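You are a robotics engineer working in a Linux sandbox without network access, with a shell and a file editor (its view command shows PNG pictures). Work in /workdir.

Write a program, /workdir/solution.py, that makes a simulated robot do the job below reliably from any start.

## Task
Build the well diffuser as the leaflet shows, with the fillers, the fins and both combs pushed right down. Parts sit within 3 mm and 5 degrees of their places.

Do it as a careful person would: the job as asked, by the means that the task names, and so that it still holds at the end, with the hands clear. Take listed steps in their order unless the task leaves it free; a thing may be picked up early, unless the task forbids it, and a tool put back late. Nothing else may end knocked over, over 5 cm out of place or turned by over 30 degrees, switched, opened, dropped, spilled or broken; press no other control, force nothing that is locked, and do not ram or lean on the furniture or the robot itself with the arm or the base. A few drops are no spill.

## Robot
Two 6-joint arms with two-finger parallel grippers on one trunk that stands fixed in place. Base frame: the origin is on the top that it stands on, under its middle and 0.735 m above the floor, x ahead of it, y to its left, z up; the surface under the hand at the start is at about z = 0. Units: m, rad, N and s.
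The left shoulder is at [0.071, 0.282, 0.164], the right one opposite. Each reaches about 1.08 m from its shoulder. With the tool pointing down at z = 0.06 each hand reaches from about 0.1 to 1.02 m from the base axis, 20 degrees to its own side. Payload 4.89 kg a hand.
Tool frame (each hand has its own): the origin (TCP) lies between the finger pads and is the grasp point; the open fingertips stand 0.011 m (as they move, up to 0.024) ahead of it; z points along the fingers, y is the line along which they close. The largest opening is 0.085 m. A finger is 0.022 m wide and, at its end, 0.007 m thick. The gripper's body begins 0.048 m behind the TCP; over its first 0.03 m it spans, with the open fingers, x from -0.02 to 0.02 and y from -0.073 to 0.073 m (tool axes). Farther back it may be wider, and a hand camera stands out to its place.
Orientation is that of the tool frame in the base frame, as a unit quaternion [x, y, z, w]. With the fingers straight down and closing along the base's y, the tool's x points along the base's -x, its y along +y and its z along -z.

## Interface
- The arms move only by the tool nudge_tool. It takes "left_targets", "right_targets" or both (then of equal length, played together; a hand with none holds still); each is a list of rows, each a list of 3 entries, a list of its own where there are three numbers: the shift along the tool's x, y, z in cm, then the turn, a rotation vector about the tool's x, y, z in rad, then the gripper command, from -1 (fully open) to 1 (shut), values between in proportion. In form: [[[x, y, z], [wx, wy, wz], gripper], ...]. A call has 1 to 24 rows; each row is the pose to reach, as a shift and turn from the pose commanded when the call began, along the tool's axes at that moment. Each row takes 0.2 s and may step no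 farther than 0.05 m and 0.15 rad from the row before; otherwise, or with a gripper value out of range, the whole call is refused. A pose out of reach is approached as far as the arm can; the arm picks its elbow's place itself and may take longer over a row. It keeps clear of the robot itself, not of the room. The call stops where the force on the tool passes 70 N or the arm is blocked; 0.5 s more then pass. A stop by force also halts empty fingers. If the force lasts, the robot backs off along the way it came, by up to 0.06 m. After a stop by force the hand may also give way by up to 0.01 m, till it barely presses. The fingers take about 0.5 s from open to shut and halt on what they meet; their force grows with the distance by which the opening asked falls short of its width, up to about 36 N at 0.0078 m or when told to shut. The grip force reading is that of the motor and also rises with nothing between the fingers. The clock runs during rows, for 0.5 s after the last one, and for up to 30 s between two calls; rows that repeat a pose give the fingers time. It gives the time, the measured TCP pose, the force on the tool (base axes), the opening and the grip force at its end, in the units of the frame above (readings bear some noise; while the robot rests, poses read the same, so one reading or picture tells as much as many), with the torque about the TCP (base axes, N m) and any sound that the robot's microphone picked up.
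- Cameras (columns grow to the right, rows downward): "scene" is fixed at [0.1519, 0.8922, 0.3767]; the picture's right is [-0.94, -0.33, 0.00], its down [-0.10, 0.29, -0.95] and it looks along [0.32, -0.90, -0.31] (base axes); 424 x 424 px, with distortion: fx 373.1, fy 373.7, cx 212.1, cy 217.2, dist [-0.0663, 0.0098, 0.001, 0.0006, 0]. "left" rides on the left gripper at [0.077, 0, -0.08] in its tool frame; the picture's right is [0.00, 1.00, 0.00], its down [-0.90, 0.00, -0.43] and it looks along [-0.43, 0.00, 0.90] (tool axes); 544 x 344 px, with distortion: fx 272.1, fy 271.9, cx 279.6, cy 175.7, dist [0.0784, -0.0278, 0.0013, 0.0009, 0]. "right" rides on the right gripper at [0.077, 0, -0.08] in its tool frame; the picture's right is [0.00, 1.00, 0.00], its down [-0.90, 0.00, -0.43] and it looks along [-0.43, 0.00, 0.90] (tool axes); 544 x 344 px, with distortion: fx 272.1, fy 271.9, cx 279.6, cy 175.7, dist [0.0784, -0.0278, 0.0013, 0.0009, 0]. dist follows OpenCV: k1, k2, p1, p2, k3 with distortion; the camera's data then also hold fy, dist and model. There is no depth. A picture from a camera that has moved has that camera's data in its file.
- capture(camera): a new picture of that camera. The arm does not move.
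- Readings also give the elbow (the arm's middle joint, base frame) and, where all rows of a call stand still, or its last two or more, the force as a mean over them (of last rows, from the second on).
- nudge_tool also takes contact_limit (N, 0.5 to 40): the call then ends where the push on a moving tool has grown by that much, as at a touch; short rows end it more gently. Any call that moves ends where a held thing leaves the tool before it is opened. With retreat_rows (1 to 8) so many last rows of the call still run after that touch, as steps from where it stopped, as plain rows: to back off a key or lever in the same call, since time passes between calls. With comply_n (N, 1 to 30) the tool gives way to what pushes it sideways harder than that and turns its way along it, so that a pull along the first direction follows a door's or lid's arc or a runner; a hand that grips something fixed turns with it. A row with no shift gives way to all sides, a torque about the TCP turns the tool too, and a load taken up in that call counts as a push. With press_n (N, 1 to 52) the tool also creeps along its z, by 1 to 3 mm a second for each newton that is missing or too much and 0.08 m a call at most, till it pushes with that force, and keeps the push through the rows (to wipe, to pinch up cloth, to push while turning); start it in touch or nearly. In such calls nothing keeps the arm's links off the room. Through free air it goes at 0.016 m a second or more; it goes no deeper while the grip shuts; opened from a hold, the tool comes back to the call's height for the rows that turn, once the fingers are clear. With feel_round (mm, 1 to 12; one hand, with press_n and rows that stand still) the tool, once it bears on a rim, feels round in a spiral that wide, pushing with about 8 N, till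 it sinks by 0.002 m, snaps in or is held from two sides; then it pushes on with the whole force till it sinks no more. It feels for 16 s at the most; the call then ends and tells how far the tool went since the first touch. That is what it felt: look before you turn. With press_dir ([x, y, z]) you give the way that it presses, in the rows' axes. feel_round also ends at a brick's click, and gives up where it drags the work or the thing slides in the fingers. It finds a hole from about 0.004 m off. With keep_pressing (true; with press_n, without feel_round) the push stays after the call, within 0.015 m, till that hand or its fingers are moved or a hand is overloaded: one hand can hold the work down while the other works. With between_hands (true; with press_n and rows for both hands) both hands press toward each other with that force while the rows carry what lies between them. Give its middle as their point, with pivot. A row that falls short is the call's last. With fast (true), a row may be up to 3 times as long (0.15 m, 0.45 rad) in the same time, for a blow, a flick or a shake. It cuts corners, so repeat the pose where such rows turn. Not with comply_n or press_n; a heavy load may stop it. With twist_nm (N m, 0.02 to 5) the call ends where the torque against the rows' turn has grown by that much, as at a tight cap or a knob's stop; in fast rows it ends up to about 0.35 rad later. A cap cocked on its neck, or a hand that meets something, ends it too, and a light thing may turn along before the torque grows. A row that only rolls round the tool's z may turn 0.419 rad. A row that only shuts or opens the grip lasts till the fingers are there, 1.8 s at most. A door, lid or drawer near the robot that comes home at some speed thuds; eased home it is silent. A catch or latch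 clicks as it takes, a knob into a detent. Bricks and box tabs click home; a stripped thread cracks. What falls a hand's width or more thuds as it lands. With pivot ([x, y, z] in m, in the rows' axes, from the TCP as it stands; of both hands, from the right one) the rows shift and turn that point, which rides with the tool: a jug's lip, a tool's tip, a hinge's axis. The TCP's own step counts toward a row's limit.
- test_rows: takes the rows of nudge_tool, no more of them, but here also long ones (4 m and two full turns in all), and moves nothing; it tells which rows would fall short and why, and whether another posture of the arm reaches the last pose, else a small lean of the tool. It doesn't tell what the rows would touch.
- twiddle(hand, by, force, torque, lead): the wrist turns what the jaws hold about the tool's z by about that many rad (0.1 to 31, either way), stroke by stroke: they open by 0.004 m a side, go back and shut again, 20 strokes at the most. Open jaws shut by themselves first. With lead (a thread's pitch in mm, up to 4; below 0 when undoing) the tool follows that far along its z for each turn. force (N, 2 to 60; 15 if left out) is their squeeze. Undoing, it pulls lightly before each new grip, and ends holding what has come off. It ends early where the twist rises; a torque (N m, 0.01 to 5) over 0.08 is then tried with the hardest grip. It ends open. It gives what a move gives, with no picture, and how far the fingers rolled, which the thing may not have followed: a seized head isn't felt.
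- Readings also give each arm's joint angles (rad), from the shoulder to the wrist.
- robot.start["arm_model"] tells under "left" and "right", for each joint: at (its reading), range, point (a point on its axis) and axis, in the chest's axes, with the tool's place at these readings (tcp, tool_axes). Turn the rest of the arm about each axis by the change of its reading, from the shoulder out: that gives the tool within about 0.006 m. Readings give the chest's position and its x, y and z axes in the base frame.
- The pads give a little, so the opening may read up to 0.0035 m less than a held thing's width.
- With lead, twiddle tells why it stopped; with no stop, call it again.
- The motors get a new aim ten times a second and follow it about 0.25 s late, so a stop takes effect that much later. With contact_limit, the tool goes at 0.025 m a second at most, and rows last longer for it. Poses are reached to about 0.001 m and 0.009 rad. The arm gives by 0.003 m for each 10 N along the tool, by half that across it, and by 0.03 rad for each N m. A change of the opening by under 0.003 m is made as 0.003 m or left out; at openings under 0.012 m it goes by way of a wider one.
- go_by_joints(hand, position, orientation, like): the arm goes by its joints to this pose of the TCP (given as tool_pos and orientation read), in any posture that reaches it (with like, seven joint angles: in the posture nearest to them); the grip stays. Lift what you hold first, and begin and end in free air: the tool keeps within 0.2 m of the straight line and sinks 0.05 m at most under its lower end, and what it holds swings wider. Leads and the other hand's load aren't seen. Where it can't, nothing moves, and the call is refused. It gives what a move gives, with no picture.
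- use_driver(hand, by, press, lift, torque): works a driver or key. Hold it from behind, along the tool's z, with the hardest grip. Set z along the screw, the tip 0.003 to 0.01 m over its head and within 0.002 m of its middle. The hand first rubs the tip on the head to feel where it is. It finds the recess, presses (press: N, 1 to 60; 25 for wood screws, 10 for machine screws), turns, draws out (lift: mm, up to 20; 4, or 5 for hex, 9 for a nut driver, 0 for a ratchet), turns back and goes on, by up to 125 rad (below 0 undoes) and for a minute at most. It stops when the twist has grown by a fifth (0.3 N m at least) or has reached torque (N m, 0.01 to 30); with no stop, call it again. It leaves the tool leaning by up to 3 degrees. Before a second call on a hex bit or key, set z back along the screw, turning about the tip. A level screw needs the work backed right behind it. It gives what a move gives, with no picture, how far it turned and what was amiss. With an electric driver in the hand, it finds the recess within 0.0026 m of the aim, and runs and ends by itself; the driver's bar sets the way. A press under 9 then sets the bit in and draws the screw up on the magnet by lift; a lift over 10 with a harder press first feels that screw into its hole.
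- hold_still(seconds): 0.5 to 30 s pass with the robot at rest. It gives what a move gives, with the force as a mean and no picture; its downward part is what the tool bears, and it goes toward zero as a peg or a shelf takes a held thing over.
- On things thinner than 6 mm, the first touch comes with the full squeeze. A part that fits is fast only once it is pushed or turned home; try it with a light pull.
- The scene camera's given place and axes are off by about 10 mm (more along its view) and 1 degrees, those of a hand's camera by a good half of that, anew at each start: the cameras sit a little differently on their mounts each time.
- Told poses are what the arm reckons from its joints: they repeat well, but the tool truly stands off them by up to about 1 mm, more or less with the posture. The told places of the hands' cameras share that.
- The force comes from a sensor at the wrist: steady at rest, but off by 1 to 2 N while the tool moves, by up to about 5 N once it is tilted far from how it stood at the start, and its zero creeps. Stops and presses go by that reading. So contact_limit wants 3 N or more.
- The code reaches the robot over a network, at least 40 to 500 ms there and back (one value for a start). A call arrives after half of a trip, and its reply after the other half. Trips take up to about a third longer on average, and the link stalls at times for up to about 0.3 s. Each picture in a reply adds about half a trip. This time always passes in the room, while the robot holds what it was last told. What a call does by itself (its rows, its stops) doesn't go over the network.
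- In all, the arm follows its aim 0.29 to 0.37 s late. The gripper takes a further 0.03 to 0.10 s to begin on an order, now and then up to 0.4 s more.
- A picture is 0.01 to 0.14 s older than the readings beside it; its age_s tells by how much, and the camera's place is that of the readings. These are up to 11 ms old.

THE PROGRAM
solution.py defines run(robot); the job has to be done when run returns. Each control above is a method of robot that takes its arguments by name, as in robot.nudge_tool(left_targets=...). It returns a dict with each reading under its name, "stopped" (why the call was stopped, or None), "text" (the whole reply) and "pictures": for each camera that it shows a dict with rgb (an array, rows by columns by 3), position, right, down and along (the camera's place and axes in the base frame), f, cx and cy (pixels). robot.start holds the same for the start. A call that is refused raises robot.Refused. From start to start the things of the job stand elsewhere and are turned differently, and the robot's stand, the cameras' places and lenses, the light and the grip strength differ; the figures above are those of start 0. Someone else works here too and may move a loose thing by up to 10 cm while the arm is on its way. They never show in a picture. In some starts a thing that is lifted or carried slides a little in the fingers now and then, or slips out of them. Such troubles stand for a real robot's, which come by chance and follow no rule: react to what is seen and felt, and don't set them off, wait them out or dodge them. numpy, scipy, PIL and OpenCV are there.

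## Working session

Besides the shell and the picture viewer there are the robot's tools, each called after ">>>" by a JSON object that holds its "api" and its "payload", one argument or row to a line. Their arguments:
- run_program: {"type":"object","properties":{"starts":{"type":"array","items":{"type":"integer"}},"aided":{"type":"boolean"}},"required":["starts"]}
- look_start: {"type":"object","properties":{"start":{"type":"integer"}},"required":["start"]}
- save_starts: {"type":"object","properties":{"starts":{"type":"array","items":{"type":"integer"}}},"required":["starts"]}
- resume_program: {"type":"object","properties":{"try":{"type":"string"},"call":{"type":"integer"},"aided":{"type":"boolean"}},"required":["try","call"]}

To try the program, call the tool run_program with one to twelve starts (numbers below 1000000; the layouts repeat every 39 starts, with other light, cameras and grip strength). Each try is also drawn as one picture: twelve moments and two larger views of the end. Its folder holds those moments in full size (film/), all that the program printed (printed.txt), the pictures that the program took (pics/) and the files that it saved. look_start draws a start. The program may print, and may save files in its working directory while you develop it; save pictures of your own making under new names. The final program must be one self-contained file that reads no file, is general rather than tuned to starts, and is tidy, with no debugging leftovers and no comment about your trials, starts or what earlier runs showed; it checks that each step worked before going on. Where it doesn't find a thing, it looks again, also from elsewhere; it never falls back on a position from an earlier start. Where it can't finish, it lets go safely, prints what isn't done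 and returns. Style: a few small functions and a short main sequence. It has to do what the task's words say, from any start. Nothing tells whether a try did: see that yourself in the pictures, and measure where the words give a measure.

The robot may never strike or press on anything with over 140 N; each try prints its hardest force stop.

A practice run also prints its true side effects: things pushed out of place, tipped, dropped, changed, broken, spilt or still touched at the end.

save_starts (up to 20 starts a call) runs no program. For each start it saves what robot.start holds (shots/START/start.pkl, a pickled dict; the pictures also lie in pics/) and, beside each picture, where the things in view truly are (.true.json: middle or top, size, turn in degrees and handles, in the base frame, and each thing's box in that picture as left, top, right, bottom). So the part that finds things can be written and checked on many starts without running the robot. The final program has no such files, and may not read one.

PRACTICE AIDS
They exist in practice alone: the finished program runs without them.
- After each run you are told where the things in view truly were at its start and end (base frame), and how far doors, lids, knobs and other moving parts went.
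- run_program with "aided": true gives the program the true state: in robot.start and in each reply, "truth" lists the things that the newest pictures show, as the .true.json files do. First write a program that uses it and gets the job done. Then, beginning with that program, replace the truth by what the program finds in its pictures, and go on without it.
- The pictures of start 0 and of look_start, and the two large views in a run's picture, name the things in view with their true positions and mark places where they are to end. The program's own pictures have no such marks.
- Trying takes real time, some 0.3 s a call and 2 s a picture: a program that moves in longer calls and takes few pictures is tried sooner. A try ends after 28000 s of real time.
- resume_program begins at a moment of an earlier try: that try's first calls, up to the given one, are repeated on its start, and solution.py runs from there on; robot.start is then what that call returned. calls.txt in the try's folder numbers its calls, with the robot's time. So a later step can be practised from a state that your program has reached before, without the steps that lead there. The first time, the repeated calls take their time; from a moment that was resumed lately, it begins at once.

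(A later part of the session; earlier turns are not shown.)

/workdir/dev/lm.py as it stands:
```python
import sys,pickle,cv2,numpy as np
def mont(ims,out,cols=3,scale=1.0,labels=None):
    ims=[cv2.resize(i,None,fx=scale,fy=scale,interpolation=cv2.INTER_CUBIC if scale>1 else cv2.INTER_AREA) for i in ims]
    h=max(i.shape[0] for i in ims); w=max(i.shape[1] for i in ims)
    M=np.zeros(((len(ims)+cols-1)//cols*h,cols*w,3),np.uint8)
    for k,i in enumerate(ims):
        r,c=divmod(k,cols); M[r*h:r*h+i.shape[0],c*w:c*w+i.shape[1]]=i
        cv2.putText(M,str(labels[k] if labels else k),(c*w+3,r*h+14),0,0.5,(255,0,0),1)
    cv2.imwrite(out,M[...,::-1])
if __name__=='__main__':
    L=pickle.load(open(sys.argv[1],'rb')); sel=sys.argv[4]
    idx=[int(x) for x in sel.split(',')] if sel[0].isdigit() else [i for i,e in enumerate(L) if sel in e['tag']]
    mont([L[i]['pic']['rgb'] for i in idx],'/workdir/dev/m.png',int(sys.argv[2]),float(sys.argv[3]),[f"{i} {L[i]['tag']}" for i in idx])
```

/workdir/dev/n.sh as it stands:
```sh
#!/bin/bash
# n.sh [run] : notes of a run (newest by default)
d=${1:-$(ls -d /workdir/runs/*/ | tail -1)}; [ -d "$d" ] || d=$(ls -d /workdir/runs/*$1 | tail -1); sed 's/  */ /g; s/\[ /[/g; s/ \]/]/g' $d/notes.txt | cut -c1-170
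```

>>> {"api": "run_program", "payload": {
  "starts": [1,2,4,8,15,19,20,22,24,26,32,35],
  "aided": true
}}

```text
start 1: the program ran to its end; ended at 903 s after 499 calls; force stops 0; side effects: none; picture: runs/033_start1/film.png
truly, at the start (base frame, m): grooved backboard middle [0.351, 0.08, 0.016], turned -79.0 degrees; low well filler middle [0.158, 0.006, 0.012], turned -37.0 degrees; low well filler middle [0.104, -0.106, 0.012], turned -120.0 degrees; middling well filler middle [0.188, -0.215, 0.018], turned -91.0 degrees; middling well filler middle [0.409, -0.137, 0.018], turned 81.0 degrees; high well filler middle [0.462, -0.214, 0.024], turned -74.0 degrees; plywood fin middle [0.331, 0.491, 0.045], turned -25.0 degrees; plywood fin middle [0.319, 0.466, 0.045], turned -25.0 degrees; plywood fin middle [0.308, 0.44, 0.045], turned -25.0 degrees; plywood fin middle [0.296, 0.415, 0.045], turned -25.0 degrees; plywood fin middle [0.284, 0.389, 0.045], turned -25.0 degrees; plywood fin middle [0.272, 0.364, 0.045], turned -25.0 degrees; plywood fin middle [0.26, 0.339, 0.045], turned -25.0 degrees; plywood fin middle [0.249, 0.313, 0.045], turned -25.0 degrees; walnut comb middle [0.387, -0.31, 0.04], turned -10.0 degrees; walnut comb middle [0.381, -0.346, 0.04], turned -10.0 degrees
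truly, at the end (base frame, m): grooved backboard middle [0.345, 0.081, 0.016], turned -79.0 degrees; low well filler middle [0.364, -0.02, 0.03], turned 101.0 degrees; low well filler middle [0.326, 0.181, 0.03], turned -79.0 degrees; middling well filler middle [0.339, 0.114, 0.036], turned -79.0 degrees; middling well filler middle [0.351, 0.047, 0.036], turned 101.0 degrees; high well filler middle [0.345, 0.081, 0.042], turned -79.0 degrees; plywood fin middle [0.344, 0.168, 0.051], turned 11.0 degrees; plywood fin middle [0.354, 0.15, 0.052], turned 11.0 degrees; plywood fin middle [0.336, 0.13, 0.045], turned 11.0 degrees; plywood fin middle [0.342, 0.097, 0.045], turned 11.0 degrees; plywood fin middle [0.348, 0.064, 0.045], turned 11.0 degrees; plywood fin middle [0.354, 0.029, 0.045], turned 11.0 degrees; plywood fin middle [0.36, -0.002, 0.045], turned 11.0 degrees; plywood fin middle [0.401, -0.114, 0.002], turned -163.0 degrees; walnut comb middle [0.398, 0.089, 0.098], turned 100.0 degrees; walnut comb middle [0.381, -0.346, 0.04], turned -10.0 degrees
Not finished: a comb does not go in. Still to go in: comb, comb

start 2: the program ran to its end; ended at 725 s after 501 calls; force stops 0; side effects: none; picture: runs/033_start2/film.png
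truly, at the start (base frame, m): grooved backboard middle [0.25, 0.112, 0.016], turned -179.0 degrees; low well filler middle [0.132, -0.062, 0.012], turned 156.0 degrees; low well filler middle [0.105, -0.174, 0.012], turned -119.0 degrees; middling well filler middle [0.253, -0.093, 0.018], turned 10.0 degrees; high well filler middle [0.357, -0.216, 0.024], turned -92.0 degrees; plywood fin middle [0.261, 0.452, 0.045], turned -24.0 degrees; plywood fin middle [0.25, 0.426, 0.045], turned -24.0 degrees; plywood fin middle [0.239, 0.401, 0.045], turned -24.0 degrees; plywood fin middle [0.227, 0.375, 0.045], turned -24.0 degrees; plywood fin middle [0.216, 0.35, 0.045], turned -24.0 degrees; plywood fin middle [0.205, 0.324, 0.045], turned -24.0 degrees; plywood fin middle [0.194, 0.298, 0.045], turned -24.0 degrees; plywood fin middle [0.182, 0.273, 0.045], turned -24.0 degrees; walnut comb middle [0.342, -0.321, 0.04], turned -3.0 degrees; walnut comb middle [0.341, -0.357, 0.04], turned -3.0 degrees; leaflet middle [0.556, 0.0, 0.133], turned -99.0 degrees
truly, at the end (base frame, m): grooved backboard middle [0.25, 0.111, 0.016], turned -179.0 degrees; low well filler middle [0.149, 0.11, 0.03], turned -179.0 degrees; low well filler middle [0.352, 0.112, 0.03], turned 1.0 degrees; middling well filler middle [0.284, 0.112, 0.036], turned 1.0 degrees; middling well filler middle [0.216, 0.11, 0.036], turned 1.0 degrees; high well filler middle [0.25, 0.111, 0.042], turned 1.0 degrees; plywood fin middle [0.334, 0.114, 0.041], turned 91.0 degrees; plywood fin middle [0.301, 0.112, 0.045], turned 91.0 degrees; plywood fin middle [0.267, 0.099, 0.051], turned 91.0 degrees; plywood fin middle [0.234, 0.099, 0.05], turned 91.0 degrees; plywood fin middle [0.2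, 0.099, 0.05], turned 91.0 degrees; plywood fin middle [0.166, 0.087, 0.051], turned 91.0 degrees; plywood fin middle [0.132, 0.093, 0.051], turned 91.0 degrees; walnut comb middle [0.342, -0.321, 0.04], turned -3.0 degrees; two-inch tile block middle [0.285, 0.764, 0.025], turned -97.0 degrees; leaflet middle [0.453, -0.995, 0.133], turned -97.0 degrees
Not finished: the board does not stay in sight. Still to go in: fin, fin, comb, comb

start 4: the program ran to its end; ended at 1422 s after 1160 calls; force stops 0; side effects: none; picture: runs/033_start4/film.png
truly, at the start (base frame, m): grooved backboard middle [0.214, 0.017, 0.016], turned -168.0 degrees; low well filler middle [0.099, -0.13, 0.012], turned -85.0 degrees; middling well filler middle [0.012, -0.281, 0.018], turned 101.0 degrees; middling well filler middle [0.347, -0.198, 0.018], turned 72.0 degrees; high well filler middle [0.316, -0.318, 0.024], turned -97.0 degrees; plywood fin middle [0.332, 0.414, 0.045], turned -4.0 degrees; plywood fin middle [0.33, 0.386, 0.045], turned -4.0 degrees; plywood fin middle [0.328, 0.358, 0.045], turned -4.0 degrees; plywood fin middle [0.326, 0.331, 0.045], turned -4.0 degrees; plywood fin middle [0.324, 0.303, 0.045], turned -4.0 degrees; plywood fin middle [0.322, 0.275, 0.045], turned -4.0 degrees; plywood fin middle [0.32, 0.247, 0.045], turned -4.0 degrees; plywood fin middle [0.318, 0.219, 0.045], turned -4.0 degrees; walnut comb middle [0.364, -0.398, 0.04], turned -13.0 degrees; walnut comb middle [0.356, -0.433, 0.04], turned -13.0 degrees; leaflet middle [0.55, -0.078, 0.133], turned -98.0 degrees
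truly, at the end (base frame, m): grooved backboard middle [0.214, 0.017, 0.016], turned -168.0 degrees; low well filler middle [0.114, -0.004, 0.03], turned 12.0 degrees; low well filler middle [0.314, 0.038, 0.03], turned -168.0 degrees; middling well filler middle [0.012, -0.281, 0.018], turned 101.0 degrees; middling well filler middle [0.181, 0.01, 0.036], turned -168.0 degrees; high well filler middle [0.316, -0.318, 0.024], turned -97.0 degrees; plywood fin middle [0.332, 0.414, 0.045], turned -4.0 degrees; plywood fin middle [0.33, 0.386, 0.045], turned -4.0 degrees; plywood fin middle [0.328, 0.358, 0.045], turned -4.0 degrees; plywood fin middle [0.326, 0.331, 0.045], turned -4.0 degrees; plywood fin middle [0.324, 0.303, 0.045], turned -4.0 degrees; plywood fin middle [0.322, 0.275, 0.045], turned -4.0 degrees; plywood fin middle [0.32, 0.247, 0.045], turned -4.0 degrees; plywood fin middle [0.318, 0.219, 0.045], turned -4.0 degrees; walnut comb middle [0.364, -0.398, 0.04], turned -13.0 degrees; walnut comb middle [0.356, -0.433, 0.04], turned -13.0 degrees
Not finished: a middling filler could not be put in. Still to go in: middling filler, high filler, fin, fin, fin, fin, fin, fin, fin, fin, comb, comb

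start 8: the program ran to its end; ended at 708 s after 540 calls; force stops 0; side effects: none; picture: runs/033_start8/film.png
truly, at the start (base frame, m): grooved backboard middle [0.296, 0.033, 0.016], turned 171.0 degrees; low well filler middle [0.131, -0.132, 0.012], turned 106.0 degrees; middling well filler middle [0.112, -0.287, 0.018], turned -102.0 degrees; middling well filler middle [0.406, -0.141, 0.018], turned 133.0 degrees; high well filler middle [0.402, -0.286, 0.024], turned -108.0 degrees; plywood fin middle [0.32, 0.413, 0.045], turned -14.0 degrees; plywood fin middle [0.314, 0.385, 0.045], turned -14.0 degrees; plywood fin middle [0.307, 0.358, 0.045], turned -14.0 degrees; plywood fin middle [0.3, 0.331, 0.045], turned -14.0 degrees; plywood fin middle [0.294, 0.304, 0.045], turned -14.0 degrees; plywood fin middle [0.287, 0.277, 0.045], turned -14.0 degrees; plywood fin middle [0.281, 0.249, 0.045], turned -14.0 degrees; plywood fin middle [0.274, 0.222, 0.045], turned -14.0 degrees; walnut comb middle [0.324, -0.378, 0.04], turned 3.0 degrees; walnut comb middle [0.325, -0.414, 0.04], turned 3.0 degrees; leaflet middle [0.594, 0.012, 0.133], turned -94.0 degrees
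truly, at the end (base frame, m): grooved backboard middle [0.296, 0.034, 0.016], turned 172.0 degrees; low well filler middle [0.396, 0.019, 0.03], turned 172.0 degrees; low well filler middle [0.195, 0.049, 0.03], turned -8.0 degrees; middling well filler middle [0.262, 0.039, 0.036], turned 172.0 degrees; middling well filler middle [0.329, 0.029, 0.036], turned 172.0 degrees; high well filler middle [0.296, 0.034, 0.042], turned -8.0 degrees; plywood fin middle [0.178, 0.052, 0.045], turned -98.0 degrees; plywood fin middle [0.212, 0.047, 0.045], turned -98.0 degrees; plywood fin middle [0.245, 0.042, 0.045], turned -98.0 degrees; plywood fin middle [0.279, 0.037, 0.045], turned -98.0 degrees; plywood fin middle [0.313, 0.032, 0.045], turned -98.0 degrees; plywood fin middle [0.346, 0.027, 0.045], turned -98.0 degrees; plywood fin middle [0.38, 0.022, 0.045], turned -98.0 degrees; plywood fin middle [0.414, 0.017, 0.045], turned -98.0 degrees; walnut comb middle [0.304, 0.088, 0.05], turned 172.0 degrees; walnut comb middle [0.325, -0.414, 0.04], turned 3.0 degrees
Not finished: a comb does not go in. Still to go in: comb

start 15: the program ran to its end; ended at 911 s after 560 calls; force stops 0; side effects: none; picture: runs/033_start15/film.png
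truly, at the start (base frame, m): grooved backboard middle [0.257, 0.029, 0.016], turned 161.0 degrees; low well filler middle [0.159, -0.159, 0.012], turned -117.0 degrees; low well filler middle [0.168, -0.247, 0.012], turned -84.0 degrees; middling well filler middle [0.191, -0.353, 0.018], turned -130.0 degrees; middling well filler middle [0.396, -0.155, 0.018], turned -109.0 degrees; high well filler middle [0.424, -0.279, 0.024], turned -84.0 degrees; plywood fin middle [0.29, 0.388, 0.045], turned 12.0 degrees; plywood fin middle [0.296, 0.361, 0.045], turned 12.0 degrees; plywood fin middle [0.301, 0.333, 0.045], turned 12.0 degrees; plywood fin middle [0.307, 0.306, 0.045], turned 12.0 degrees; plywood fin middle [0.313, 0.278, 0.045], turned 12.0 degrees; plywood fin middle [0.318, 0.251, 0.045], turned 12.0 degrees; plywood fin middle [0.324, 0.224, 0.045], turned 12.0 degrees; plywood fin middle [0.33, 0.196, 0.045], turned 12.0 degrees; walnut comb middle [0.387, -0.419, 0.04], turned -14.0 degrees; walnut comb middle [0.378, -0.454, 0.04], turned -14.0 degrees
truly, at the end (base frame, m): grooved backboard middle [0.257, 0.029, 0.016], turned 160.0 degrees; low well filler middle [0.353, -0.006, 0.03], turned -20.0 degrees; low well filler middle [0.161, 0.063, 0.03], turned -19.0 degrees; middling well filler middle [0.225, 0.04, 0.036], turned 160.0 degrees; middling well filler middle [0.289, 0.017, 0.036], turned -20.0 degrees; high well filler middle [0.257, 0.029, 0.042], turned -19.0 degrees; plywood fin middle [0.145, 0.069, 0.045], turned 70.0 degrees; plywood fin middle [0.177, 0.058, 0.045], turned -109.0 degrees; plywood fin middle [0.209, 0.046, 0.045], turned -109.0 degrees; plywood fin middle [0.241, 0.035, 0.045], turned -109.0 degrees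; plywood fin middle [0.273, 0.024, 0.045], turned -109.0 degrees; plywood fin middle [0.305, 0.012, 0.045], turned -109.0 degrees; plywood fin middle [0.337, 0.001, 0.045], turned -109.0 degrees; plywood fin middle [0.369, -0.011, 0.045], turned -110.0 degrees; walnut comb middle [0.275, 0.08, 0.05], turned -19.0 degrees; walnut comb middle [0.378, -0.454, 0.04], turned -14.0 degrees
Not finished: the comb cannot be carried to the board. Still to go in: comb

start 19: the program ran to its end; ended at 720 s after 523 calls; force stops 0; side effects: none; picture: runs/033_start19/film.png
truly, at the start (base frame, m): grooved backboard middle [0.344, -0.523, 0.016], turned 90.0 degrees; low well filler middle [0.087, -0.595, 0.012], turned -90.0 degrees; low well filler middle [0.137, -0.697, 0.012], turned -131.0 degrees; middling well filler middle [0.076, -0.807, 0.018], turned -90.0 degrees; middling well filler middle [0.33, -0.761, 0.018], turned -107.0 degrees; high well filler middle [0.349, -0.825, 0.024], turned -82.0 degrees; plywood fin middle [0.247, -0.091, 0.045], turned 0.0 degrees; plywood fin middle [0.247, -0.119, 0.045], turned 0.0 degrees; plywood fin middle [0.247, -0.147, 0.045], turned 0.0 degrees; plywood fin middle [0.247, -0.175, 0.045], turned 0.0 degrees; plywood fin middle [0.246, -0.203, 0.045], turned 0.0 degrees; plywood fin middle [0.246, -0.231, 0.045], turned 0.0 degrees; plywood fin middle [0.246, -0.259, 0.045], turned 0.0 degrees; plywood fin middle [0.246, -0.287, 0.045], turned 0.0 degrees; walnut comb middle [0.109, -0.905, 0.04], turned -7.0 degrees; walnut comb middle [0.105, -0.941, 0.04], turned -7.0 degrees
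truly, at the end (base frame, m): grooved backboard middle [0.344, -0.523, 0.016], turned 90.0 degrees; middling well filler middle [0.344, -0.489, 0.036], turned 90.0 degrees; middling well filler middle [0.344, -0.556, 0.036], turned -90.0 degrees; high well filler middle [0.344, -0.522, 0.042], turned -90.0 degrees; plywood fin middle [0.343, -0.404, 0.045], turned 0.0 degrees; plywood fin middle [0.344, -0.438, 0.045], turned 0.0 degrees; plywood fin middle [0.344, -0.471, 0.045], turned 0.0 degrees; plywood fin middle [0.344, -0.506, 0.045], turned 0.0 degrees; plywood fin middle [0.344, -0.54, 0.045], turned 0.0 degrees; plywood fin middle [0.344, -0.574, 0.045], turned 0.0 degrees; plywood fin middle [0.345, -0.607, 0.045], turned 0.0 degrees; plywood fin middle [0.345, -0.641, 0.045], turned 0.0 degrees; walnut comb middle [0.398, -0.522, 0.05], turned 90.0 degrees; walnut comb middle [0.29, -0.523, 0.05], turned 90.0 degrees; four-inch tile block middle [0.448, 0.198, 0.051], turned -89.0 degrees; leaflet middle [0.678, 0.428, 0.133], turned -96.0 degrees

start 20: the program ran to its end; ended at 885 s after 523 calls; force stops 0; side effects: none; picture: runs/033_start20/film.png
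truly, at the start (base frame, m): grooved backboard middle [0.312, 0.107, 0.016], turned -3.0 degrees; low well filler middle [0.263, -0.057, 0.012], turned 33.0 degrees; low well filler middle [0.301, -0.157, 0.012], turned -90.0 degrees; middling well filler middle [0.145, -0.161, 0.018], turned -77.0 degrees; middling well filler middle [0.427, -0.12, 0.018], turned -75.0 degrees; high well filler middle [0.421, -0.231, 0.024], turned 131.0 degrees; plywood fin middle [0.29, 0.48, 0.045], turned 21.0 degrees; plywood fin middle [0.3, 0.454, 0.045], turned 21.0 degrees; plywood fin middle [0.309, 0.428, 0.045], turned 21.0 degrees; plywood fin middle [0.319, 0.402, 0.045], turned 21.0 degrees; plywood fin middle [0.329, 0.375, 0.045], turned 21.0 degrees; plywood fin middle [0.339, 0.349, 0.045], turned 21.0 degrees; plywood fin middle [0.349, 0.323, 0.045], turned 21.0 degrees; plywood fin middle [0.359, 0.297, 0.045], turned 21.0 degrees; walnut comb middle [0.294, -0.331, 0.04], turned 1.0 degrees; walnut comb middle [0.295, -0.367, 0.04], turned 1.0 degrees
truly, at the end (base frame, m): grooved backboard middle [0.312, 0.105, 0.016], turned -3.0 degrees; low well filler middle [0.413, 0.099, 0.03], turned -3.0 degrees; low well filler middle [0.21, 0.11, 0.03], turned -3.0 degrees; middling well filler middle [0.278, 0.107, 0.036], turned -3.0 degrees; middling well filler middle [0.346, 0.103, 0.036], turned -3.0 degrees; high well filler middle [0.312, 0.105, 0.042], turned 177.0 degrees; plywood fin middle [0.193, 0.111, 0.045], turned -93.0 degrees; plywood fin middle [0.227, 0.11, 0.045], turned -93.0 degrees; plywood fin middle [0.261, 0.108, 0.045], turned -93.0 degrees; plywood fin middle [0.295, 0.106, 0.045], turned -93.0 degrees; plywood fin middle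 [0.329, 0.104, 0.045], turned -93.0 degrees; plywood fin middle [0.363, 0.103, 0.045], turned -93.0 degrees; plywood fin middle [0.397, 0.101, 0.045], turned -93.0 degrees; plywood fin middle [0.43, 0.099, 0.045], turned -93.0 degrees; walnut comb middle [0.314, 0.159, 0.05], turned 177.0 degrees; walnut comb middle [0.309, 0.051, 0.05], turned 177.0 degrees

start 22: the program ran to its end; ended at 770 s after 508 calls; force stops 0; side effects: none; picture: runs/033_start22/film.png
truly, at the start (base frame, m): grooved backboard middle [0.347, 0.075, 0.016], turned -88.0 degrees; low well filler middle [0.212, 0.078, 0.012], turned 2.0 degrees; low well filler middle [0.146, -0.099, 0.012], turned -103.0 degrees; middling well filler middle [0.316, -0.227, 0.018], turned -82.0 degrees; middling well filler middle [0.381, -0.121, 0.018], turned -92.0 degrees; high well filler middle [0.456, -0.176, 0.024], turned -94.0 degrees; plywood fin middle [0.338, 0.513, 0.045], turned 12.0 degrees; plywood fin middle [0.344, 0.486, 0.045], turned 12.0 degrees; plywood fin middle [0.35, 0.459, 0.045], turned 12.0 degrees; plywood fin middle [0.355, 0.431, 0.045], turned 12.0 degrees; plywood fin middle [0.361, 0.404, 0.045], turned 12.0 degrees; plywood fin middle [0.367, 0.376, 0.045], turned 12.0 degrees; plywood fin middle [0.372, 0.349, 0.045], turned 12.0 degrees; plywood fin middle [0.378, 0.322, 0.045], turned 12.0 degrees; walnut comb middle [0.215, -0.3, 0.04], turned -10.0 degrees; walnut comb middle [0.209, -0.335, 0.04], turned -10.0 degrees
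truly, at the end (base frame, m): grooved backboard middle [0.483, 0.243, 0.016], turned -97.0 degrees; low well filler middle [0.472, 0.142, 0.03], turned 83.0 degrees; low well filler middle [0.495, 0.344, 0.03], turned -97.0 degrees; middling well filler middle [0.487, 0.278, 0.036], turned -97.0 degrees; middling well filler middle [0.48, 0.21, 0.036], turned -97.0 degrees; high well filler middle [0.483, 0.243, 0.042], turned -97.0 degrees; plywood fin middle [0.498, 0.363, 0.045], turned -7.0 degrees; plywood fin middle [0.493, 0.326, 0.045], turned -7.0 degrees; plywood fin middle [0.49, 0.296, 0.045], turned -7.0 degrees; plywood fin middle [0.485, 0.26, 0.045], turned -7.0 degrees; plywood fin middle [0.482, 0.227, 0.045], turned -6.0 degrees; plywood fin middle [0.478, 0.193, 0.045], turned -6.0 degrees; plywood fin middle [0.474, 0.159, 0.045], turned -7.0 degrees; plywood fin middle [0.47, 0.126, 0.045], turned -7.0 degrees; walnut comb middle [0.464, 0.056, 0.055], turned -87.0 degrees; walnut comb middle [0.209, -0.335, 0.04], turned -10.0 degrees
Not finished: a fallen comb was not found. Still to go in: comb, comb

start 24: the program ran to its end; ended at 847 s after 565 calls; force stops 0; side effects: none; picture: runs/033_start24/film.png
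truly, at the start (base frame, m): grooved backboard middle [0.307, 0.043, 0.016], turned 97.0 degrees; low well filler middle [0.226, -0.142, 0.012], turned -94.0 degrees; low well filler middle [0.099, -0.107, 0.012], turned -130.0 degrees; middling well filler middle [0.098, -0.249, 0.018], turned -102.0 degrees; middling well filler middle [0.41, -0.166, 0.018], turned -78.0 degrees; high well filler middle [0.403, -0.253, 0.024], turned -98.0 degrees; plywood fin middle [0.28, 0.457, 0.045], turned -3.0 degrees; plywood fin middle [0.279, 0.429, 0.045], turned -3.0 degrees; plywood fin middle [0.278, 0.401, 0.045], turned -3.0 degrees; plywood fin middle [0.276, 0.373, 0.045], turned -3.0 degrees; plywood fin middle [0.275, 0.345, 0.045], turned -3.0 degrees; plywood fin middle [0.274, 0.317, 0.045], turned -3.0 degrees; plywood fin middle [0.272, 0.289, 0.045], turned -3.0 degrees; plywood fin middle [0.271, 0.261, 0.045], turned -3.0 degrees; walnut comb middle [0.307, -0.357, 0.04], turned -1.0 degrees; walnut comb middle [0.307, -0.393, 0.04], turned -1.0 degrees
truly, at the end (base frame, m): grooved backboard middle [0.304, 0.042, 0.016], turned 96.0 degrees; low well filler middle [0.293, 0.144, 0.03], turned 96.0 degrees; middling well filler middle [0.3, 0.076, 0.036], turned -84.0 degrees; middling well filler middle [0.308, 0.008, 0.036], turned -84.0 degrees; high well filler middle [0.304, 0.042, 0.042], turned -84.0 degrees; plywood fin middle [0.291, 0.161, 0.045], turned 6.0 degrees; plywood fin middle [0.295, 0.127, 0.045], turned -174.0 degrees; plywood fin middle [0.299, 0.093, 0.045], turned 6.0 degrees; plywood fin middle [0.303, 0.059, 0.045], turned -174.0 degrees; plywood fin middle [0.306, 0.025, 0.045], turned -174.0 degrees; plywood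 fin middle [0.31, -0.008, 0.045], turned -174.0 degrees; plywood fin middle [0.314, -0.042, 0.045], turned 6.0 degrees; plywood fin middle [0.318, -0.076, 0.045], turned 6.0 degrees; walnut comb middle [0.358, 0.048, 0.05], turned -84.0 degrees; walnut comb middle [0.25, 0.037, 0.05], turned -84.0 degrees; two-inch tile block middle [0.335, 0.763, 0.025], turned -97.0 degrees

start 26: the program ran to its end; ended at 828 s after 559 calls; force stops 0; side effects: none; picture: runs/033_start26/film.png
truly, at the start (base frame, m): grooved backboard middle [0.226, -0.005, 0.016], turned 4.0 degrees; low well filler middle [-0.002, -0.143, 0.012], turned -79.0 degrees; middling well filler middle [0.1, -0.276, 0.018], turned -110.0 degrees; middling well filler middle [0.348, -0.157, 0.018], turned 6.0 degrees; plywood fin middle [0.287, 0.45, 0.045], turned 14.0 degrees; plywood fin middle [0.294, 0.423, 0.045], turned 14.0 degrees; plywood fin middle [0.301, 0.396, 0.045], turned 14.0 degrees; plywood fin middle [0.308, 0.369, 0.045], turned 14.0 degrees; plywood fin middle [0.315, 0.342, 0.045], turned 14.0 degrees; plywood fin middle [0.321, 0.314, 0.045], turned 14.0 degrees; plywood fin middle [0.328, 0.287, 0.045], turned 14.0 degrees; plywood fin middle [0.335, 0.26, 0.045], turned 14.0 degrees; walnut comb middle [0.328, -0.346, 0.04], turned -7.0 degrees; walnut comb middle [0.324, -0.382, 0.04], turned -7.0 degrees; leaflet middle [0.517, 0.004, 0.133], turned -96.0 degrees; slotted fin holder middle [0.311, 0.355, 0.013], turned -76.0 degrees
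truly, at the end (base frame, m): grooved backboard middle [0.226, -0.006, 0.016], turned 4.0 degrees; low well filler middle [0.124, -0.013, 0.03], turned 4.0 degrees; low well filler middle [0.328, 0.001, 0.03], turned 4.0 degrees; middling well filler middle [0.26, -0.004, 0.036], turned 4.0 degrees; middling well filler middle [0.192, -0.009, 0.036], turned 4.0 degrees; high well filler middle [0.226, -0.006, 0.042], turned 4.0 degrees; plywood fin middle [0.345, 0.001, 0.045], turned -86.0 degrees; plywood fin middle [0.311, -0.001, 0.045], turned -86.0 degrees; plywood fin middle [0.277, -0.003, 0.045], turned -86.0 degrees; plywood fin middle [0.243, -0.005, 0.045], turned -86.0 degrees; plywood fin middle [0.209, -0.007, 0.045], turned -86.0 degrees; plywood fin middle [0.176, -0.01, 0.045], turned -86.0 degrees; plywood fin middle [0.142, -0.012, 0.045], turned -86.0 degrees; plywood fin middle [0.108, -0.014, 0.045], turned -86.0 degrees; walnut comb middle [0.23, -0.06, 0.05], turned -176.0 degrees; walnut comb middle [0.325, -0.382, 0.04], turned -7.0 degrees
Not finished: the comb cannot be carried to the board. Still to go in: comb

start 32: the program ran to its end; ended at 838 s after 502 calls; force stops 0; side effects: none; picture: runs/033_start32/film.png
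truly, at the start (base frame, m): grooved backboard middle [0.371, 0.025, 0.016], turned 28.0 degrees; low well filler middle [0.291, -0.147, 0.012], turned -94.0 degrees; low well filler middle [0.233, -0.202, 0.012], turned -97.0 degrees; middling well filler middle [0.371, -0.259, 0.018], turned -95.0 degrees; middling well filler middle [0.479, -0.158, 0.018], turned -99.0 degrees; high well filler middle [0.508, -0.241, 0.024], turned -76.0 degrees; plywood fin middle [0.258, 0.449, 0.045], turned 28.0 degrees; plywood fin middle [0.271, 0.424, 0.045], turned 28.0 degrees; plywood fin middle [0.284, 0.4, 0.045], turned 28.0 degrees; plywood fin middle [0.298, 0.375, 0.045], turned 28.0 degrees; plywood fin middle [0.311, 0.35, 0.045], turned 28.0 degrees; plywood fin middle [0.324, 0.325, 0.045], turned 28.0 degrees; plywood fin middle [0.337, 0.301, 0.045], turned 28.0 degrees; plywood fin middle [0.35, 0.276, 0.045], turned 28.0 degrees; walnut comb middle [0.417, -0.359, 0.04], turned 3.0 degrees; walnut comb middle [0.418, -0.395, 0.04], turned 3.0 degrees
truly, at the end (base frame, m): grooved backboard middle [0.374, 0.026, 0.016], turned 29.0 degrees; low well filler middle [0.463, 0.075, 0.03], turned 29.0 degrees; middling well filler middle [0.404, 0.042, 0.036], turned 29.0 degrees; middling well filler middle [0.344, 0.009, 0.036], turned 29.0 degrees; high well filler middle [0.374, 0.026, 0.042], turned 29.0 degrees; plywood fin middle [0.477, 0.084, 0.045], turned 119.0 degrees; plywood fin middle [0.448, 0.067, 0.045], turned 119.0 degrees; plywood fin middle [0.418, 0.051, 0.045], turned -61.0 degrees; plywood fin middle [0.388, 0.034, 0.045], turned -61.0 degrees; plywood fin middle [0.359, 0.017, 0.045], turned -61.0 degrees; plywood fin middle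 [0.329, 0.001, 0.045], turned -61.0 degrees; plywood fin middle [0.299, -0.016, 0.045], turned -61.0 degrees; plywood fin middle [0.27, -0.033, 0.045], turned -61.0 degrees; walnut comb middle [0.4, -0.022, 0.05], turned 29.0 degrees; walnut comb middle [0.347, 0.073, 0.05], turned 29.0 degrees; maple sample middle [0.339, -0.744, 0.008], turned -102.0 degrees

start 35: the program ran to its end; ended at 975 s after 542 calls; force stops 0; side effects: none; picture: runs/033_start35/film.png
truly, at the start (base frame, m): grooved backboard middle [0.206, 0.041, 0.016], turned -94.0 degrees; low well filler middle [0.158, -0.201, 0.012], turned -96.0 degrees; middling well filler middle [0.19, -0.276, 0.018], turned -92.0 degrees; middling well filler middle [0.421, -0.152, 0.018], turned -114.0 degrees; high well filler middle [0.315, -0.286, 0.024], turned -80.0 degrees; plywood fin middle [0.299, 0.431, 0.045], turned -29.0 degrees; plywood fin middle [0.286, 0.406, 0.045], turned -29.0 degrees; plywood fin middle [0.272, 0.382, 0.045], turned -29.0 degrees; plywood fin middle [0.258, 0.357, 0.045], turned -29.0 degrees; plywood fin middle [0.244, 0.333, 0.045], turned -29.0 degrees; plywood fin middle [0.231, 0.308, 0.045], turned -29.0 degrees; plywood fin middle [0.217, 0.284, 0.045], turned -29.0 degrees; plywood fin middle [0.203, 0.26, 0.045], turned -29.0 degrees; walnut comb middle [0.367, -0.342, 0.04], turned 1.0 degrees; walnut comb middle [0.367, -0.378, 0.04], turned 1.0 degrees; leaflet middle [0.51, 0.136, 0.133], turned -96.0 degrees
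truly, at the end (base frame, m): grooved backboard middle [0.208, 0.041, 0.016], turned -93.0 degrees; low well filler middle [0.201, -0.061, 0.03], turned -93.0 degrees; low well filler middle [0.214, 0.143, 0.03], turned -93.0 degrees; middling well filler middle [0.21, 0.075, 0.036], turned -93.0 degrees; middling well filler middle [0.206, 0.007, 0.036], turned -93.0 degrees; high well filler middle [0.207, 0.041, 0.042], turned -93.0 degrees; plywood fin middle [0.215, 0.16, 0.045], turned -3.0 degrees; plywood fin middle [0.213, 0.126, 0.045], turned -3.0 degrees; plywood fin middle [0.211, 0.092, 0.045], turned 177.0 degrees; plywood fin middle [0.209, 0.058, 0.045], turned 177.0 degrees; plywood fin middle [0.207, 0.024, 0.045], turned 177.0 degrees; plywood fin middle [0.205, -0.01, 0.045], turned 177.0 degrees; plywood fin middle [0.203, -0.044, 0.045], turned 177.0 degrees; plywood fin middle [0.201, -0.078, 0.045], turned 177.0 degrees; walnut comb middle [0.261, 0.038, 0.05], turned 87.0 degrees; walnut comb middle [0.153, 0.044, 0.05], turned 87.0 degrees
```

```bash
cd /workdir/dev; ./n.sh 033_start2 | awk '/== fin/{f=1} f' | head -120
```

```text
[214] == fin left at [0.184 0.271 0.045] grip 0 [-0.016 0. 0.041] 1.22e-16
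[218] part fin 0.744 0.713 [0.3 0.1 4.9] [-13.2 -0.1] -14.3
[220] pinch True [-0.366 0.448 -0.632] [0.4 0.3 0.7]
[221] gripped 0.0041
[227] board 0.98 outline 2 [-0.588 0.538] 1.5
[227] true in hand [14.7 0.4 -1.5] tilt 3
[230] push 11.2 -> [1.1 -1.2 3.4] [-0.3 0.2 0.1]
[230] rested [0.228 -0.498 -0.625] [2.8 -0. -0.5] [1.1 -1.2 3.4]
[231] board 0.982 outline 6 [-0.201 -0.156] -0.754
[231] true in hand [16.4 0.6 0.] tilt 0
[231] held 0.655 change [0.447 -0.196 -0.] -4.59e-08
[237] fed True left 5.0
[238] lowered True off [0. 0.1 2.1] [0. 1.6 6.9]
[240] push 11 -> [0.3 0.4 1.] [-0.6 0.6 0.1]
[240] pushed False off [-0.3 0.4 2.1] [0.3 0.4 1.]
[243] leans [5]
[243] board 0.934 outline 3 [0.169 0.2] 0.605
[243] check [36 40 40 40 21] [4 0 0 0 19]
[255] == fin left at [0.195 0.297 0.045] grip 0 [-0.046 0. 0.041] 1.22e-16
[259] part fin 0.692 0.657 [0.3 0.2 6.6] [-14.1 -0.3] -13.7
[263] pinch True [-0.095 -0.69 -0.69] [0.7 -0.1 0.5]
[264] gripped 0.0041
[270] board 0.819 outline 3 [0. -0.19] -0.181
[270] true in hand [16.1 -0.2 -0.2] tilt 0
[273] push 11 -> [0.8 -1. 3.3] [-0.4 0.4 0.1]
[273] rested [0.312 0.578 -0.124] [1.4 -2.7 -0.8] [0.8 -1. 3.3]
[274] board 0.811 outline 4 [0.111 -0.236] 0.611
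[274] true in hand [16.4 0.2 -0.] tilt 0
[274] held 0.543 change [-5. -0.2 0.] -6.42e-08
[280] fed True left 5.0
[281] lowered True off [0.556 0.11 0.27] [-0.1 0.7 2.1]
[283] push 9 -> [-0.2 0.4 4.] [0.1 -0.1 0.1]
[283] pushed False off [0.656 0.01 -0.03] [-0.2 0.4 4.]
[286] leans [6, 5]
[286] board 0.815 outline 3 [-0.049 0.239] -0.388
[286] check [36 40 40 40 29] [4 0 0 0 11]
[296] == fin left at [0.206 0.323 0.045] grip 0 [-0.046 0. 0.041] 1.22e-16
[300] part fin 0.666 0.667 [0.3 0.2 5.5] [-13.6 -0.] -12.4
[304] pinch True [-0.027 0.647 -0.743] [0.7 0.4 0.5]
[305] gripped 0.0041
[311] board 0.64 outline 4 [-0.231 -0.149] 0.685
[311] true in hand [15.7 -0.1 1.2] tilt 0
[314] push 11.7 -> [1.1 -0.5 1.6] [-0.7 0.7 0.2]
[314] rested [0.13 0.35 -0.653] [-1.4 -0.3 0.1] [1.1 -0.5 1.6]
[315] board 0.695 outline 3 [-0.02 0.069] -0.209
[315] true in hand [16. -0.3 -0.] tilt 0
[315] held 0.825 change [5.4 -0.2 -0.] -1.64e-06
[321] fed True left 4.8
[322] lowered True off [-0.149 0.402 0.546] [0.4 0.8 2.1]
[324] push 10 -> [0. 0.4 2.2] [-0.7 0.4 0.]
[324] pushed False off [-0.049 0.702 0.146] [0. 0.4 2.2]
[327] leans [5, 6, 5]
[327] board 0.7 outline 3 [0.411 0.005] 0.142
[327] check [40 40 40 38 8] [0 0 0 2 31]
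[337] == fin left at [0.217 0.349 0.045] grip 0 [-0.046 0. 0.047] 1.22e-16
[341] part fin 0.66 0.685 [0.3 0.2 6.] [-14.3 -0.2] -9.1
[343] pinch True [-0.56 0.418 -0.343] [0.9 0.1 0.7]
[344] gripped 0.0041
[350] board 0.59 outline 3 [-0.127 -0.074] -0.588
[350] true in hand [16.2 -0.1 -0.5] tilt 0
[353] push 11.2 -> [1. -1. 3.6] [-0.3 0.3 0.1]
[353] rested [0.029 -0.102 -0.142] [-5.6 -2.9 -2.] [1. -1. 3.6]
[354] board 0.589 outline 4 [-0.002 -0.014] 0.658
[354] true in hand [17.2 0.2 -0.] tilt 0
[354] held 0.792 change [6.2 -0.2 -0.] -5.37e-08
[358] fed True left 5.1
[359] lowered True off [-1.5 0.9 1.1] [1.4 1.1 2.4]
[361] push 11 -> [1. 0.7 1.8] [-0.8 0.1 0.1]
[361] pushed False off [-0.898 0.567 0.079] [1. 0.7 1.8]
[364] leans [5, 5, 6, 5]
[364] board 0.594 outline 6 [-0.005 0.037] 0.462
[364] check [9 40 40 40 35] [30 0 0 0 5]
[374] == fin left at [0.228 0.375 0.045] grip 0 [-0.046 0. 0.047] 1.22e-16
[378] part fin 0.634 0.75 [0.2 0.2 6.1] [-14.9 -0.3] -9.36
[381] pinch True [0.361 -0.185 -0.649] [0.8 -0.1 0.7]
[382] gripped 0.0041
[388] board 0.439 outline 6 [0.073 -0.349] 0.113
[390] board 0.577 outline 3 [-0.407 -0.238] -1.09
[391] true in hand [16.7 -0.3 0.7] tilt 0
[394] push 11.5 -> [0.4 0.3 1.2] [-0.9 -0.2 0.3]
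[394] rested [0.561 -0.116 -0.01] [1.4 -2.2 -3.4] [0.4 0.3 1.2]
[395] board 0.472 outline 5 [0.363 0.186] 0.786
[395] true in hand [16.7 0.4 0.] tilt 0
[395] held 0.837 change [5.4 -0.2 0.] 1.42e-06
[401] fed True left 3.6
[402] lowered True off [-0.726 0.272 0.168] [1.2 0.7 2.3]
[404] push 9.7 -> [1.8 -0.4 1.] [-0.5 0.6 -0.1]
[404] pushed False off [-0.526 0.472 -0.232] [1.8 -0.4 1.]
[407] leans [5, 5, 5, 6, 5]
[407] board 0.481 outline 3 [0.27 0.15] 0.956
[407] check [34 40 40 40 11] [6 0 0 0 29]
[417] == fin left at [0.239 0.4 0.045] grip 0 [-0.046 0. 0.041] 1.22e-16
[421] part fin 0.694 0.87 [0.2 0.2 5.2] [1.4 -0.3] -13.6
[424] pinch True [-0.721 -0.377 -0.712] [1.1 -0.3 0.8]
[425] gripped 0.0041
[431] board 0.447 outline 5 [0.35 0.011] 0.726
[433] board 0.556 outline 3 [0.077 0.074] -0.158
[434] true in hand [0.156 -0.114 0.596] tilt 0
[437] push 11.8 -> [0.8 -0.4 0.5] [-0.4 0. 0.9]
[437] rested [-0.839 0.354 0.541] [4.2 -1.3 -2.1] [0.8 -0.4 0.5]
[438] board 0.452 outline 8 [0.327 0.083] 0.288
[438] true in hand [-0.053 -0.081 0.999] tilt 0
[438] held 1 change [0.155 -0.115 -0.] -2.9e-07
[444] fed True left 6.2
[445] lowered True off [-0.125 -0.623 0.6] [1.4 -0.1 0.7]
[447] push 11 -> [1.6 -1.3 1.6] [-0.4 0.6 0.1]
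[447] pushed False off [-0.125 -0.123 -0.9] [1.6 -1.3 1.6]
[450] leans [3, 5, 5, 5, 6, 5]
[450] board 0.431 outline 5 [0.174 -0.156] -0.321
[450] check [0 0 0 28 40] [40 40 40 12 0]
[462] == fin left at [0.25 0.426 0.045] grip 0 [-0.046 0. 0.041] 1.22e-16
[466] part fin 0.701 0.954 [0.3 0.2 4.7] [1. -0.3] -18
[470] pinch True [-0.501 -0.152 0.3] [0.5 -0.1 1.]
[471] gripped 0.0041
[477] board 0.417 outline 4 [0.186 0.044] 0.49
[479] board 0.481 outline 3 [-0.8 -0.371] -0.799
[482] board 0.417 outline 4 [0.22 -0.196] -0.799
[484] board 0.489 outline 6 [-0.559 -0.355] 0.429
[487] board 0.433 outline 4 [0.455 -0.251] 1.59
[489] board 0.501 outline 6 [-0.559 -0.228] 0.169
```

View /workdir/runs/033_start2/film.png

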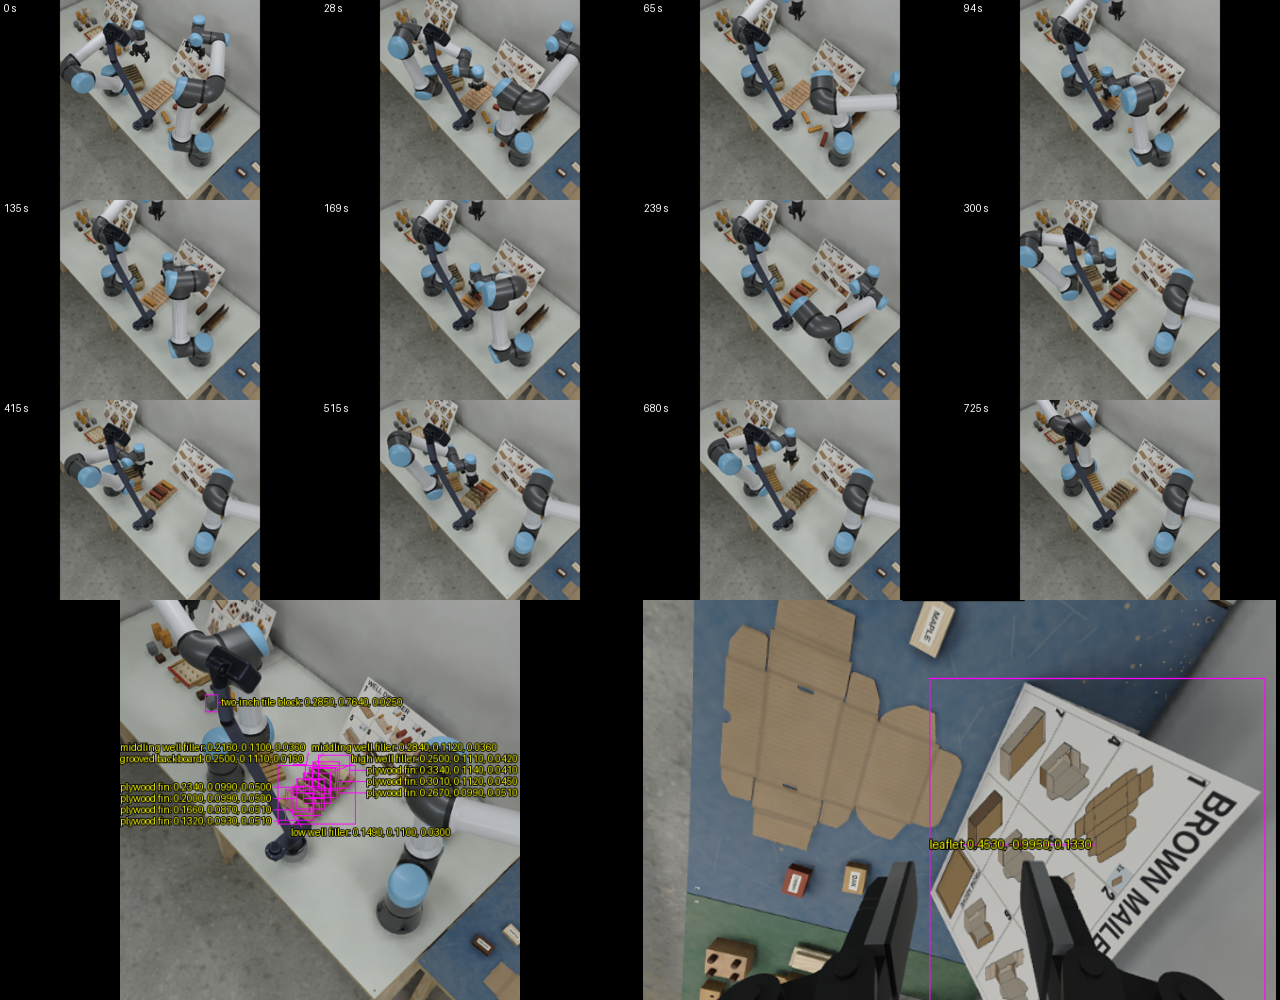

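```bash
cd /workdir/dev; cat replay.py; cat resume.py; ./n.sh 033_start1 | awk '/== fin/{f=1} f' | grep -E "==|part|true in|held|leans|fed|DROP|stray" | head -70
```

```text
"""replay(run, source=None): feed a run's recorded replies to the program; returns its namespace and bench"""
import pickle,glob,numpy as np,sys,os
from lm import mont
np.set_printoptions(precision=2,suppress=True,linewidth=200)
class End(BaseException): pass
def rundir(run): return sorted(glob.glob(f'/workdir/runs/*{run}'))[-1] if run else sorted(glob.glob('/workdir/runs/*'))[-1]
def calls(run):
    st,C=pickle.load(open(rundir(run)+'/calls.pkl','rb'))
    for l in open(rundir(run)+'/notes.txt'):
        if 'INJECTED' in l: r=C[int(l[1:l.index(']')])-1][2]; r['stopped']=r['text']='the held thing left the tool'
    return st,C
def source(): return ''.join(open(f).read() for f in sorted(glob.glob('/workdir/src/[a-z]_*.py')))
def replay(run,until=None,current=False,echo=False,patch=None):
    st,C=calls(run); ns={}
    src=source() if current else open(rundir(run)+'/solution.py').read().split('import pickle as _pk')[0].split('# practice only')[0]
    exec(compile(src,'sol','exec'),ns)
    class R:
        start=st; i=0
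        class Refused(Exception): pass
        def __getattr__(s,name):
            def call(**kw):
                if R.i>=(until or len(C)): raise End()
                n,k,r=C[R.i]; R.i+=1
                if n!=name: print('diverged at',R.i,n,name); raise End()
                if isinstance(r,tuple): raise R.Refused(r[1])
                return r
            return call
    ns['note']=(lambda *a:print(f'[{R.i}]',*a)) if echo else (lambda *a:None)
    ns['R']=R; ns['leans']=ns['true_stray']=ns['truth']=lambda *a:None; ns['_CALLS']=[(0,0,{'text':''})]
    V=ns['View'].__init__
    def init(s,p,*a): V(s,p,*a); s.rgb=p['rgb']; s.call=R.i; ns['views'][R.i]=s
    ns['views']={}; ns['View'].__init__=init
    B=ns['Bench'].__init__
    def binit(s,*a): B(s,*a); ns['bench']=s
    ns['Bench'].__init__=binit
    if patch: patch(ns)
    try: ns['run'](R())
    except End as e:
        tb=sys.exc_info()[2]; ns['frames']={}
        while tb: ns['frames'][tb.tb_frame.f_code.co_name]=dict(tb.tb_frame.f_locals); tb=tb.tb_next
    return ns
def tests(run,a,b):
    for i,(n,kw,r) in enumerate(calls(run)[1],1):
        if a<=i<=b:
            s=list(kw)[0][:1]
            if n=='test_rows': print(i,s,len(list(kw.values())[0]),r['text'][27:170] if isinstance(r,dict) else r)
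            elif n=='nudge_tool': print(i,s,'move',r[list(kw)[0][:-8]+'_tool_pos'],r['stopped'] or '')
def pics(run,idx,cols=3,scale=1):
    C=calls(run)[1]; P=[(i,list(C[i-1][2]['pictures'].values())[0]['rgb']) for i in idx if C[i-1][0]=='capture']
    mont([p for _,p in P],'/workdir/dev/m.png',cols,scale,[i for i,_ in P])
"""resume.py run call extra.py : build solution.py whose resumed(robot) gives the bench as it was at that call"""
import sys,subprocess
from replay import *
run,call,extra=sys.argv[1],int(sys.argv[2]),sys.argv[3]
ns=replay(run,until=call); b=ns['bench']
def pack(x):
    if isinstance(x,np.ndarray): return f'np.array({x.tolist()})'
    if isinstance(x,ns['Part']): return f'Part({x.kind!r},{pack(x.place)})'
    if isinstance(x,ns['Box']): return f'Box({pack(x.size)},{pack(x.place)})'
    if isinstance(x,(list,tuple)): return '['+','.join(map(pack,x))+']'
    if isinstance(x,dict): return '{'+','.join(f'{k!r}:{pack(v)}' for k,v in x.items())+'}'
    if isinstance(x,np.generic): return repr(x.item())
    return repr(x)
st=calls(run)[0]
src='\n\ndef resumed(robot):\n    start=robot.start; robot.start=dict(start,arm_model=%s)\n    bench=Bench(robot)\n'%pack({s:{'point':[list(st['arm_model'][s]['point'][0])]} for s in ('left','right')})
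src+='    bench.__dict__.update(%s)\n'%pack({k:v for k,v in b.__dict__.items() if k!='arms'})
for i,a in enumerate(b.arms): src+='    bench.arms[%d].__dict__.update(%s)\n'%(i,pack({k:v for k,v in a.__dict__.items() if k!='robot'}))
src+='    return bench\n'
open('/tmp/extra.py','w').write(src+open(extra).read())
subprocess.run(['/workdir/dev/build.sh','/tmp/extra.py'])
[175] == fin left at [0.248 0.313 0.045] grip 0 [-0.016 0. 0.041] 1.22e-16
[178] part fin 0.718 0.935 [0.2 0.2 6.4] [-0.726 -0.701] -3.86
[190] true in hand [-0.536 -0.767 -0.104] tilt 0
[194] true in hand [-1.3 -0.8 -0.] tilt 0
[194] held 0.788 change [-1.2 -0.1 0.] 3.17e-07
[199] fed True left 3.9
[205] leans [3]
[207] == fin left at [0.259 0.339 0.045] grip 0 [0.016 -0. 0.041] -1.22e-16
[210] part fin 0.703 0.889 [0.2 0.2 5.7] [-1.1 -0.4] 2.42
[220] true in hand [-0.04 0.117 0.392] tilt 0
[224] true in hand [0.626 0.388 -0.002] tilt 0
[224] held 0.885 change [0.482 0.12 -0.] 1.87e-06
[229] fed True left 4.4
[235] leans [4]
[237] == fin left at [0.271 0.364 0.045] grip 0 [0.016 -0. 0.041] -1.22e-16
[240] part fin 0.698 0.843 [0.2 0.1 6.1] [-0.735 -0.488] 1.64
[251] true in hand [-0.03 0.597 0.216] tilt 0
[255] true in hand [0.874 0.792 0.002] tilt 0
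[255] held 0.8 change [0.132 0.16 -0.] 1.22e-06
[260] fed True left 4.1
[266] leans [4]
[268] == fin left at [0.283 0.39 0.045] grip 0 [0.016 -0. 0.047] -1.22e-16
[271] part fin 0.696 0.944 [0.2 0.2 5.6] [-0.924 -0.469] 0.499
[282] true in hand [-0.212 0.015 -0.246] tilt 0
[286] true in hand [-0.436 0.702 0.001] tilt 1
[286] held 0.909 change [-0.654 0.176 0.] 2.32e-07
[291] fed True left 3.6
[297] leans [4]
[299] == fin left at [0.295 0.415 0.045] grip 0 [0.016 -0. 0.047] -1.22e-16
[302] part fin 0.696 0.917 [0.2 0.2 7.4] [-0.763 -0.196] 0.0938
[312] true in hand [0.025 0.749 -0.025] tilt 0
[316] true in hand [-0.715 0.285 -0.003] tilt 0
[316] held 0.865 change [-0.423 0.132 0.] 1.62e-07
[322] fed True left 4.4
[328] leans [4]
[330] == fin left at [0.307 0.44 0.045] grip 0 [0.016 -0. 0.041] -1.22e-16
[333] part fin 0.729 0.852 [0.2 0.3 6.4] [-0.751 -0.181] -3.98
[342] true in hand [0.121 0.632 0.41] tilt 0
[346] true in hand [0.522 0.868 -0.004] tilt 0
[346] held 0.837 change [0.123 0.035 -0.] 1.93e-06
[350] fed True left 3.9
[356] leans [4]
[358] == fin left at [0.319 0.466 0.045] grip 0 [0.016 -0. 0.041] -1.22e-16
[361] part fin 0.748 0.889 [0.2 0.1 4.6] [-0.79 0.093] 0.176
[370] true in hand [0.394 0.606 0.573] tilt 0
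[374] true in hand [1. 0.5 -0.] tilt 0
[374] held 0.788 change [0.28 0.104 -0.] 1.27e-06
[381] fed True left 4.0
[387] leans [4]
[389] == fin left at [0.33 0.491 0.045] grip 0 [0.016 -0. 0.041] -1.22e-16
[392] part fin 0.747 0.824 [0.3 0.2 5.3] [-0.747 -0.113] -0.326
[400] true in hand [0.227 0.727 0.158] tilt 0
[404] true in hand [-0.55 0.639 -0.007] tilt 0
[404] held 0.827 change [-0.764 0.124 -0.] 1.57e-06
[411] fed True left 4.5
[417] leans [4]
[422] == comb right at [0.36 -0.305 0.04] grip 0 [0.068 -0. 0.036] -1.22e-16
[425] part comb 0.646 0.92 [0.2 0.1 1.3] [-16.1 0.4] 0.838
[435] true in hand [-11.5 0.8 -0.] tilt 0
[440] true in hand [-13.7 0.7 -0.] tilt 0
[440] held 0.685 change [-2.7 -0.2 -0.] 5.39e-08
[446] true in hand [-10.7 0.5 0.6] tilt 1
[450] true in hand [-11.7 0.3 24.] tilt 12
[450] held 0.727 change [-5.8 -0.3 0.] 3.94e-08
[458] true in hand [-5.4 0.1 33.6] tilt 17
[463] true in hand [-4.3 0.6 32.] tilt 17
[463] held 0.648 change [1.5 -0.3 -0.] 1.03e-07
[480] true in hand [-5.4 0.7 30.1] tilt 16
[485] true in hand [-4.8 0.6 41.] tilt 20
[485] held 0.776 change [-0.998 -0.241 0.] -1.09e-07
```

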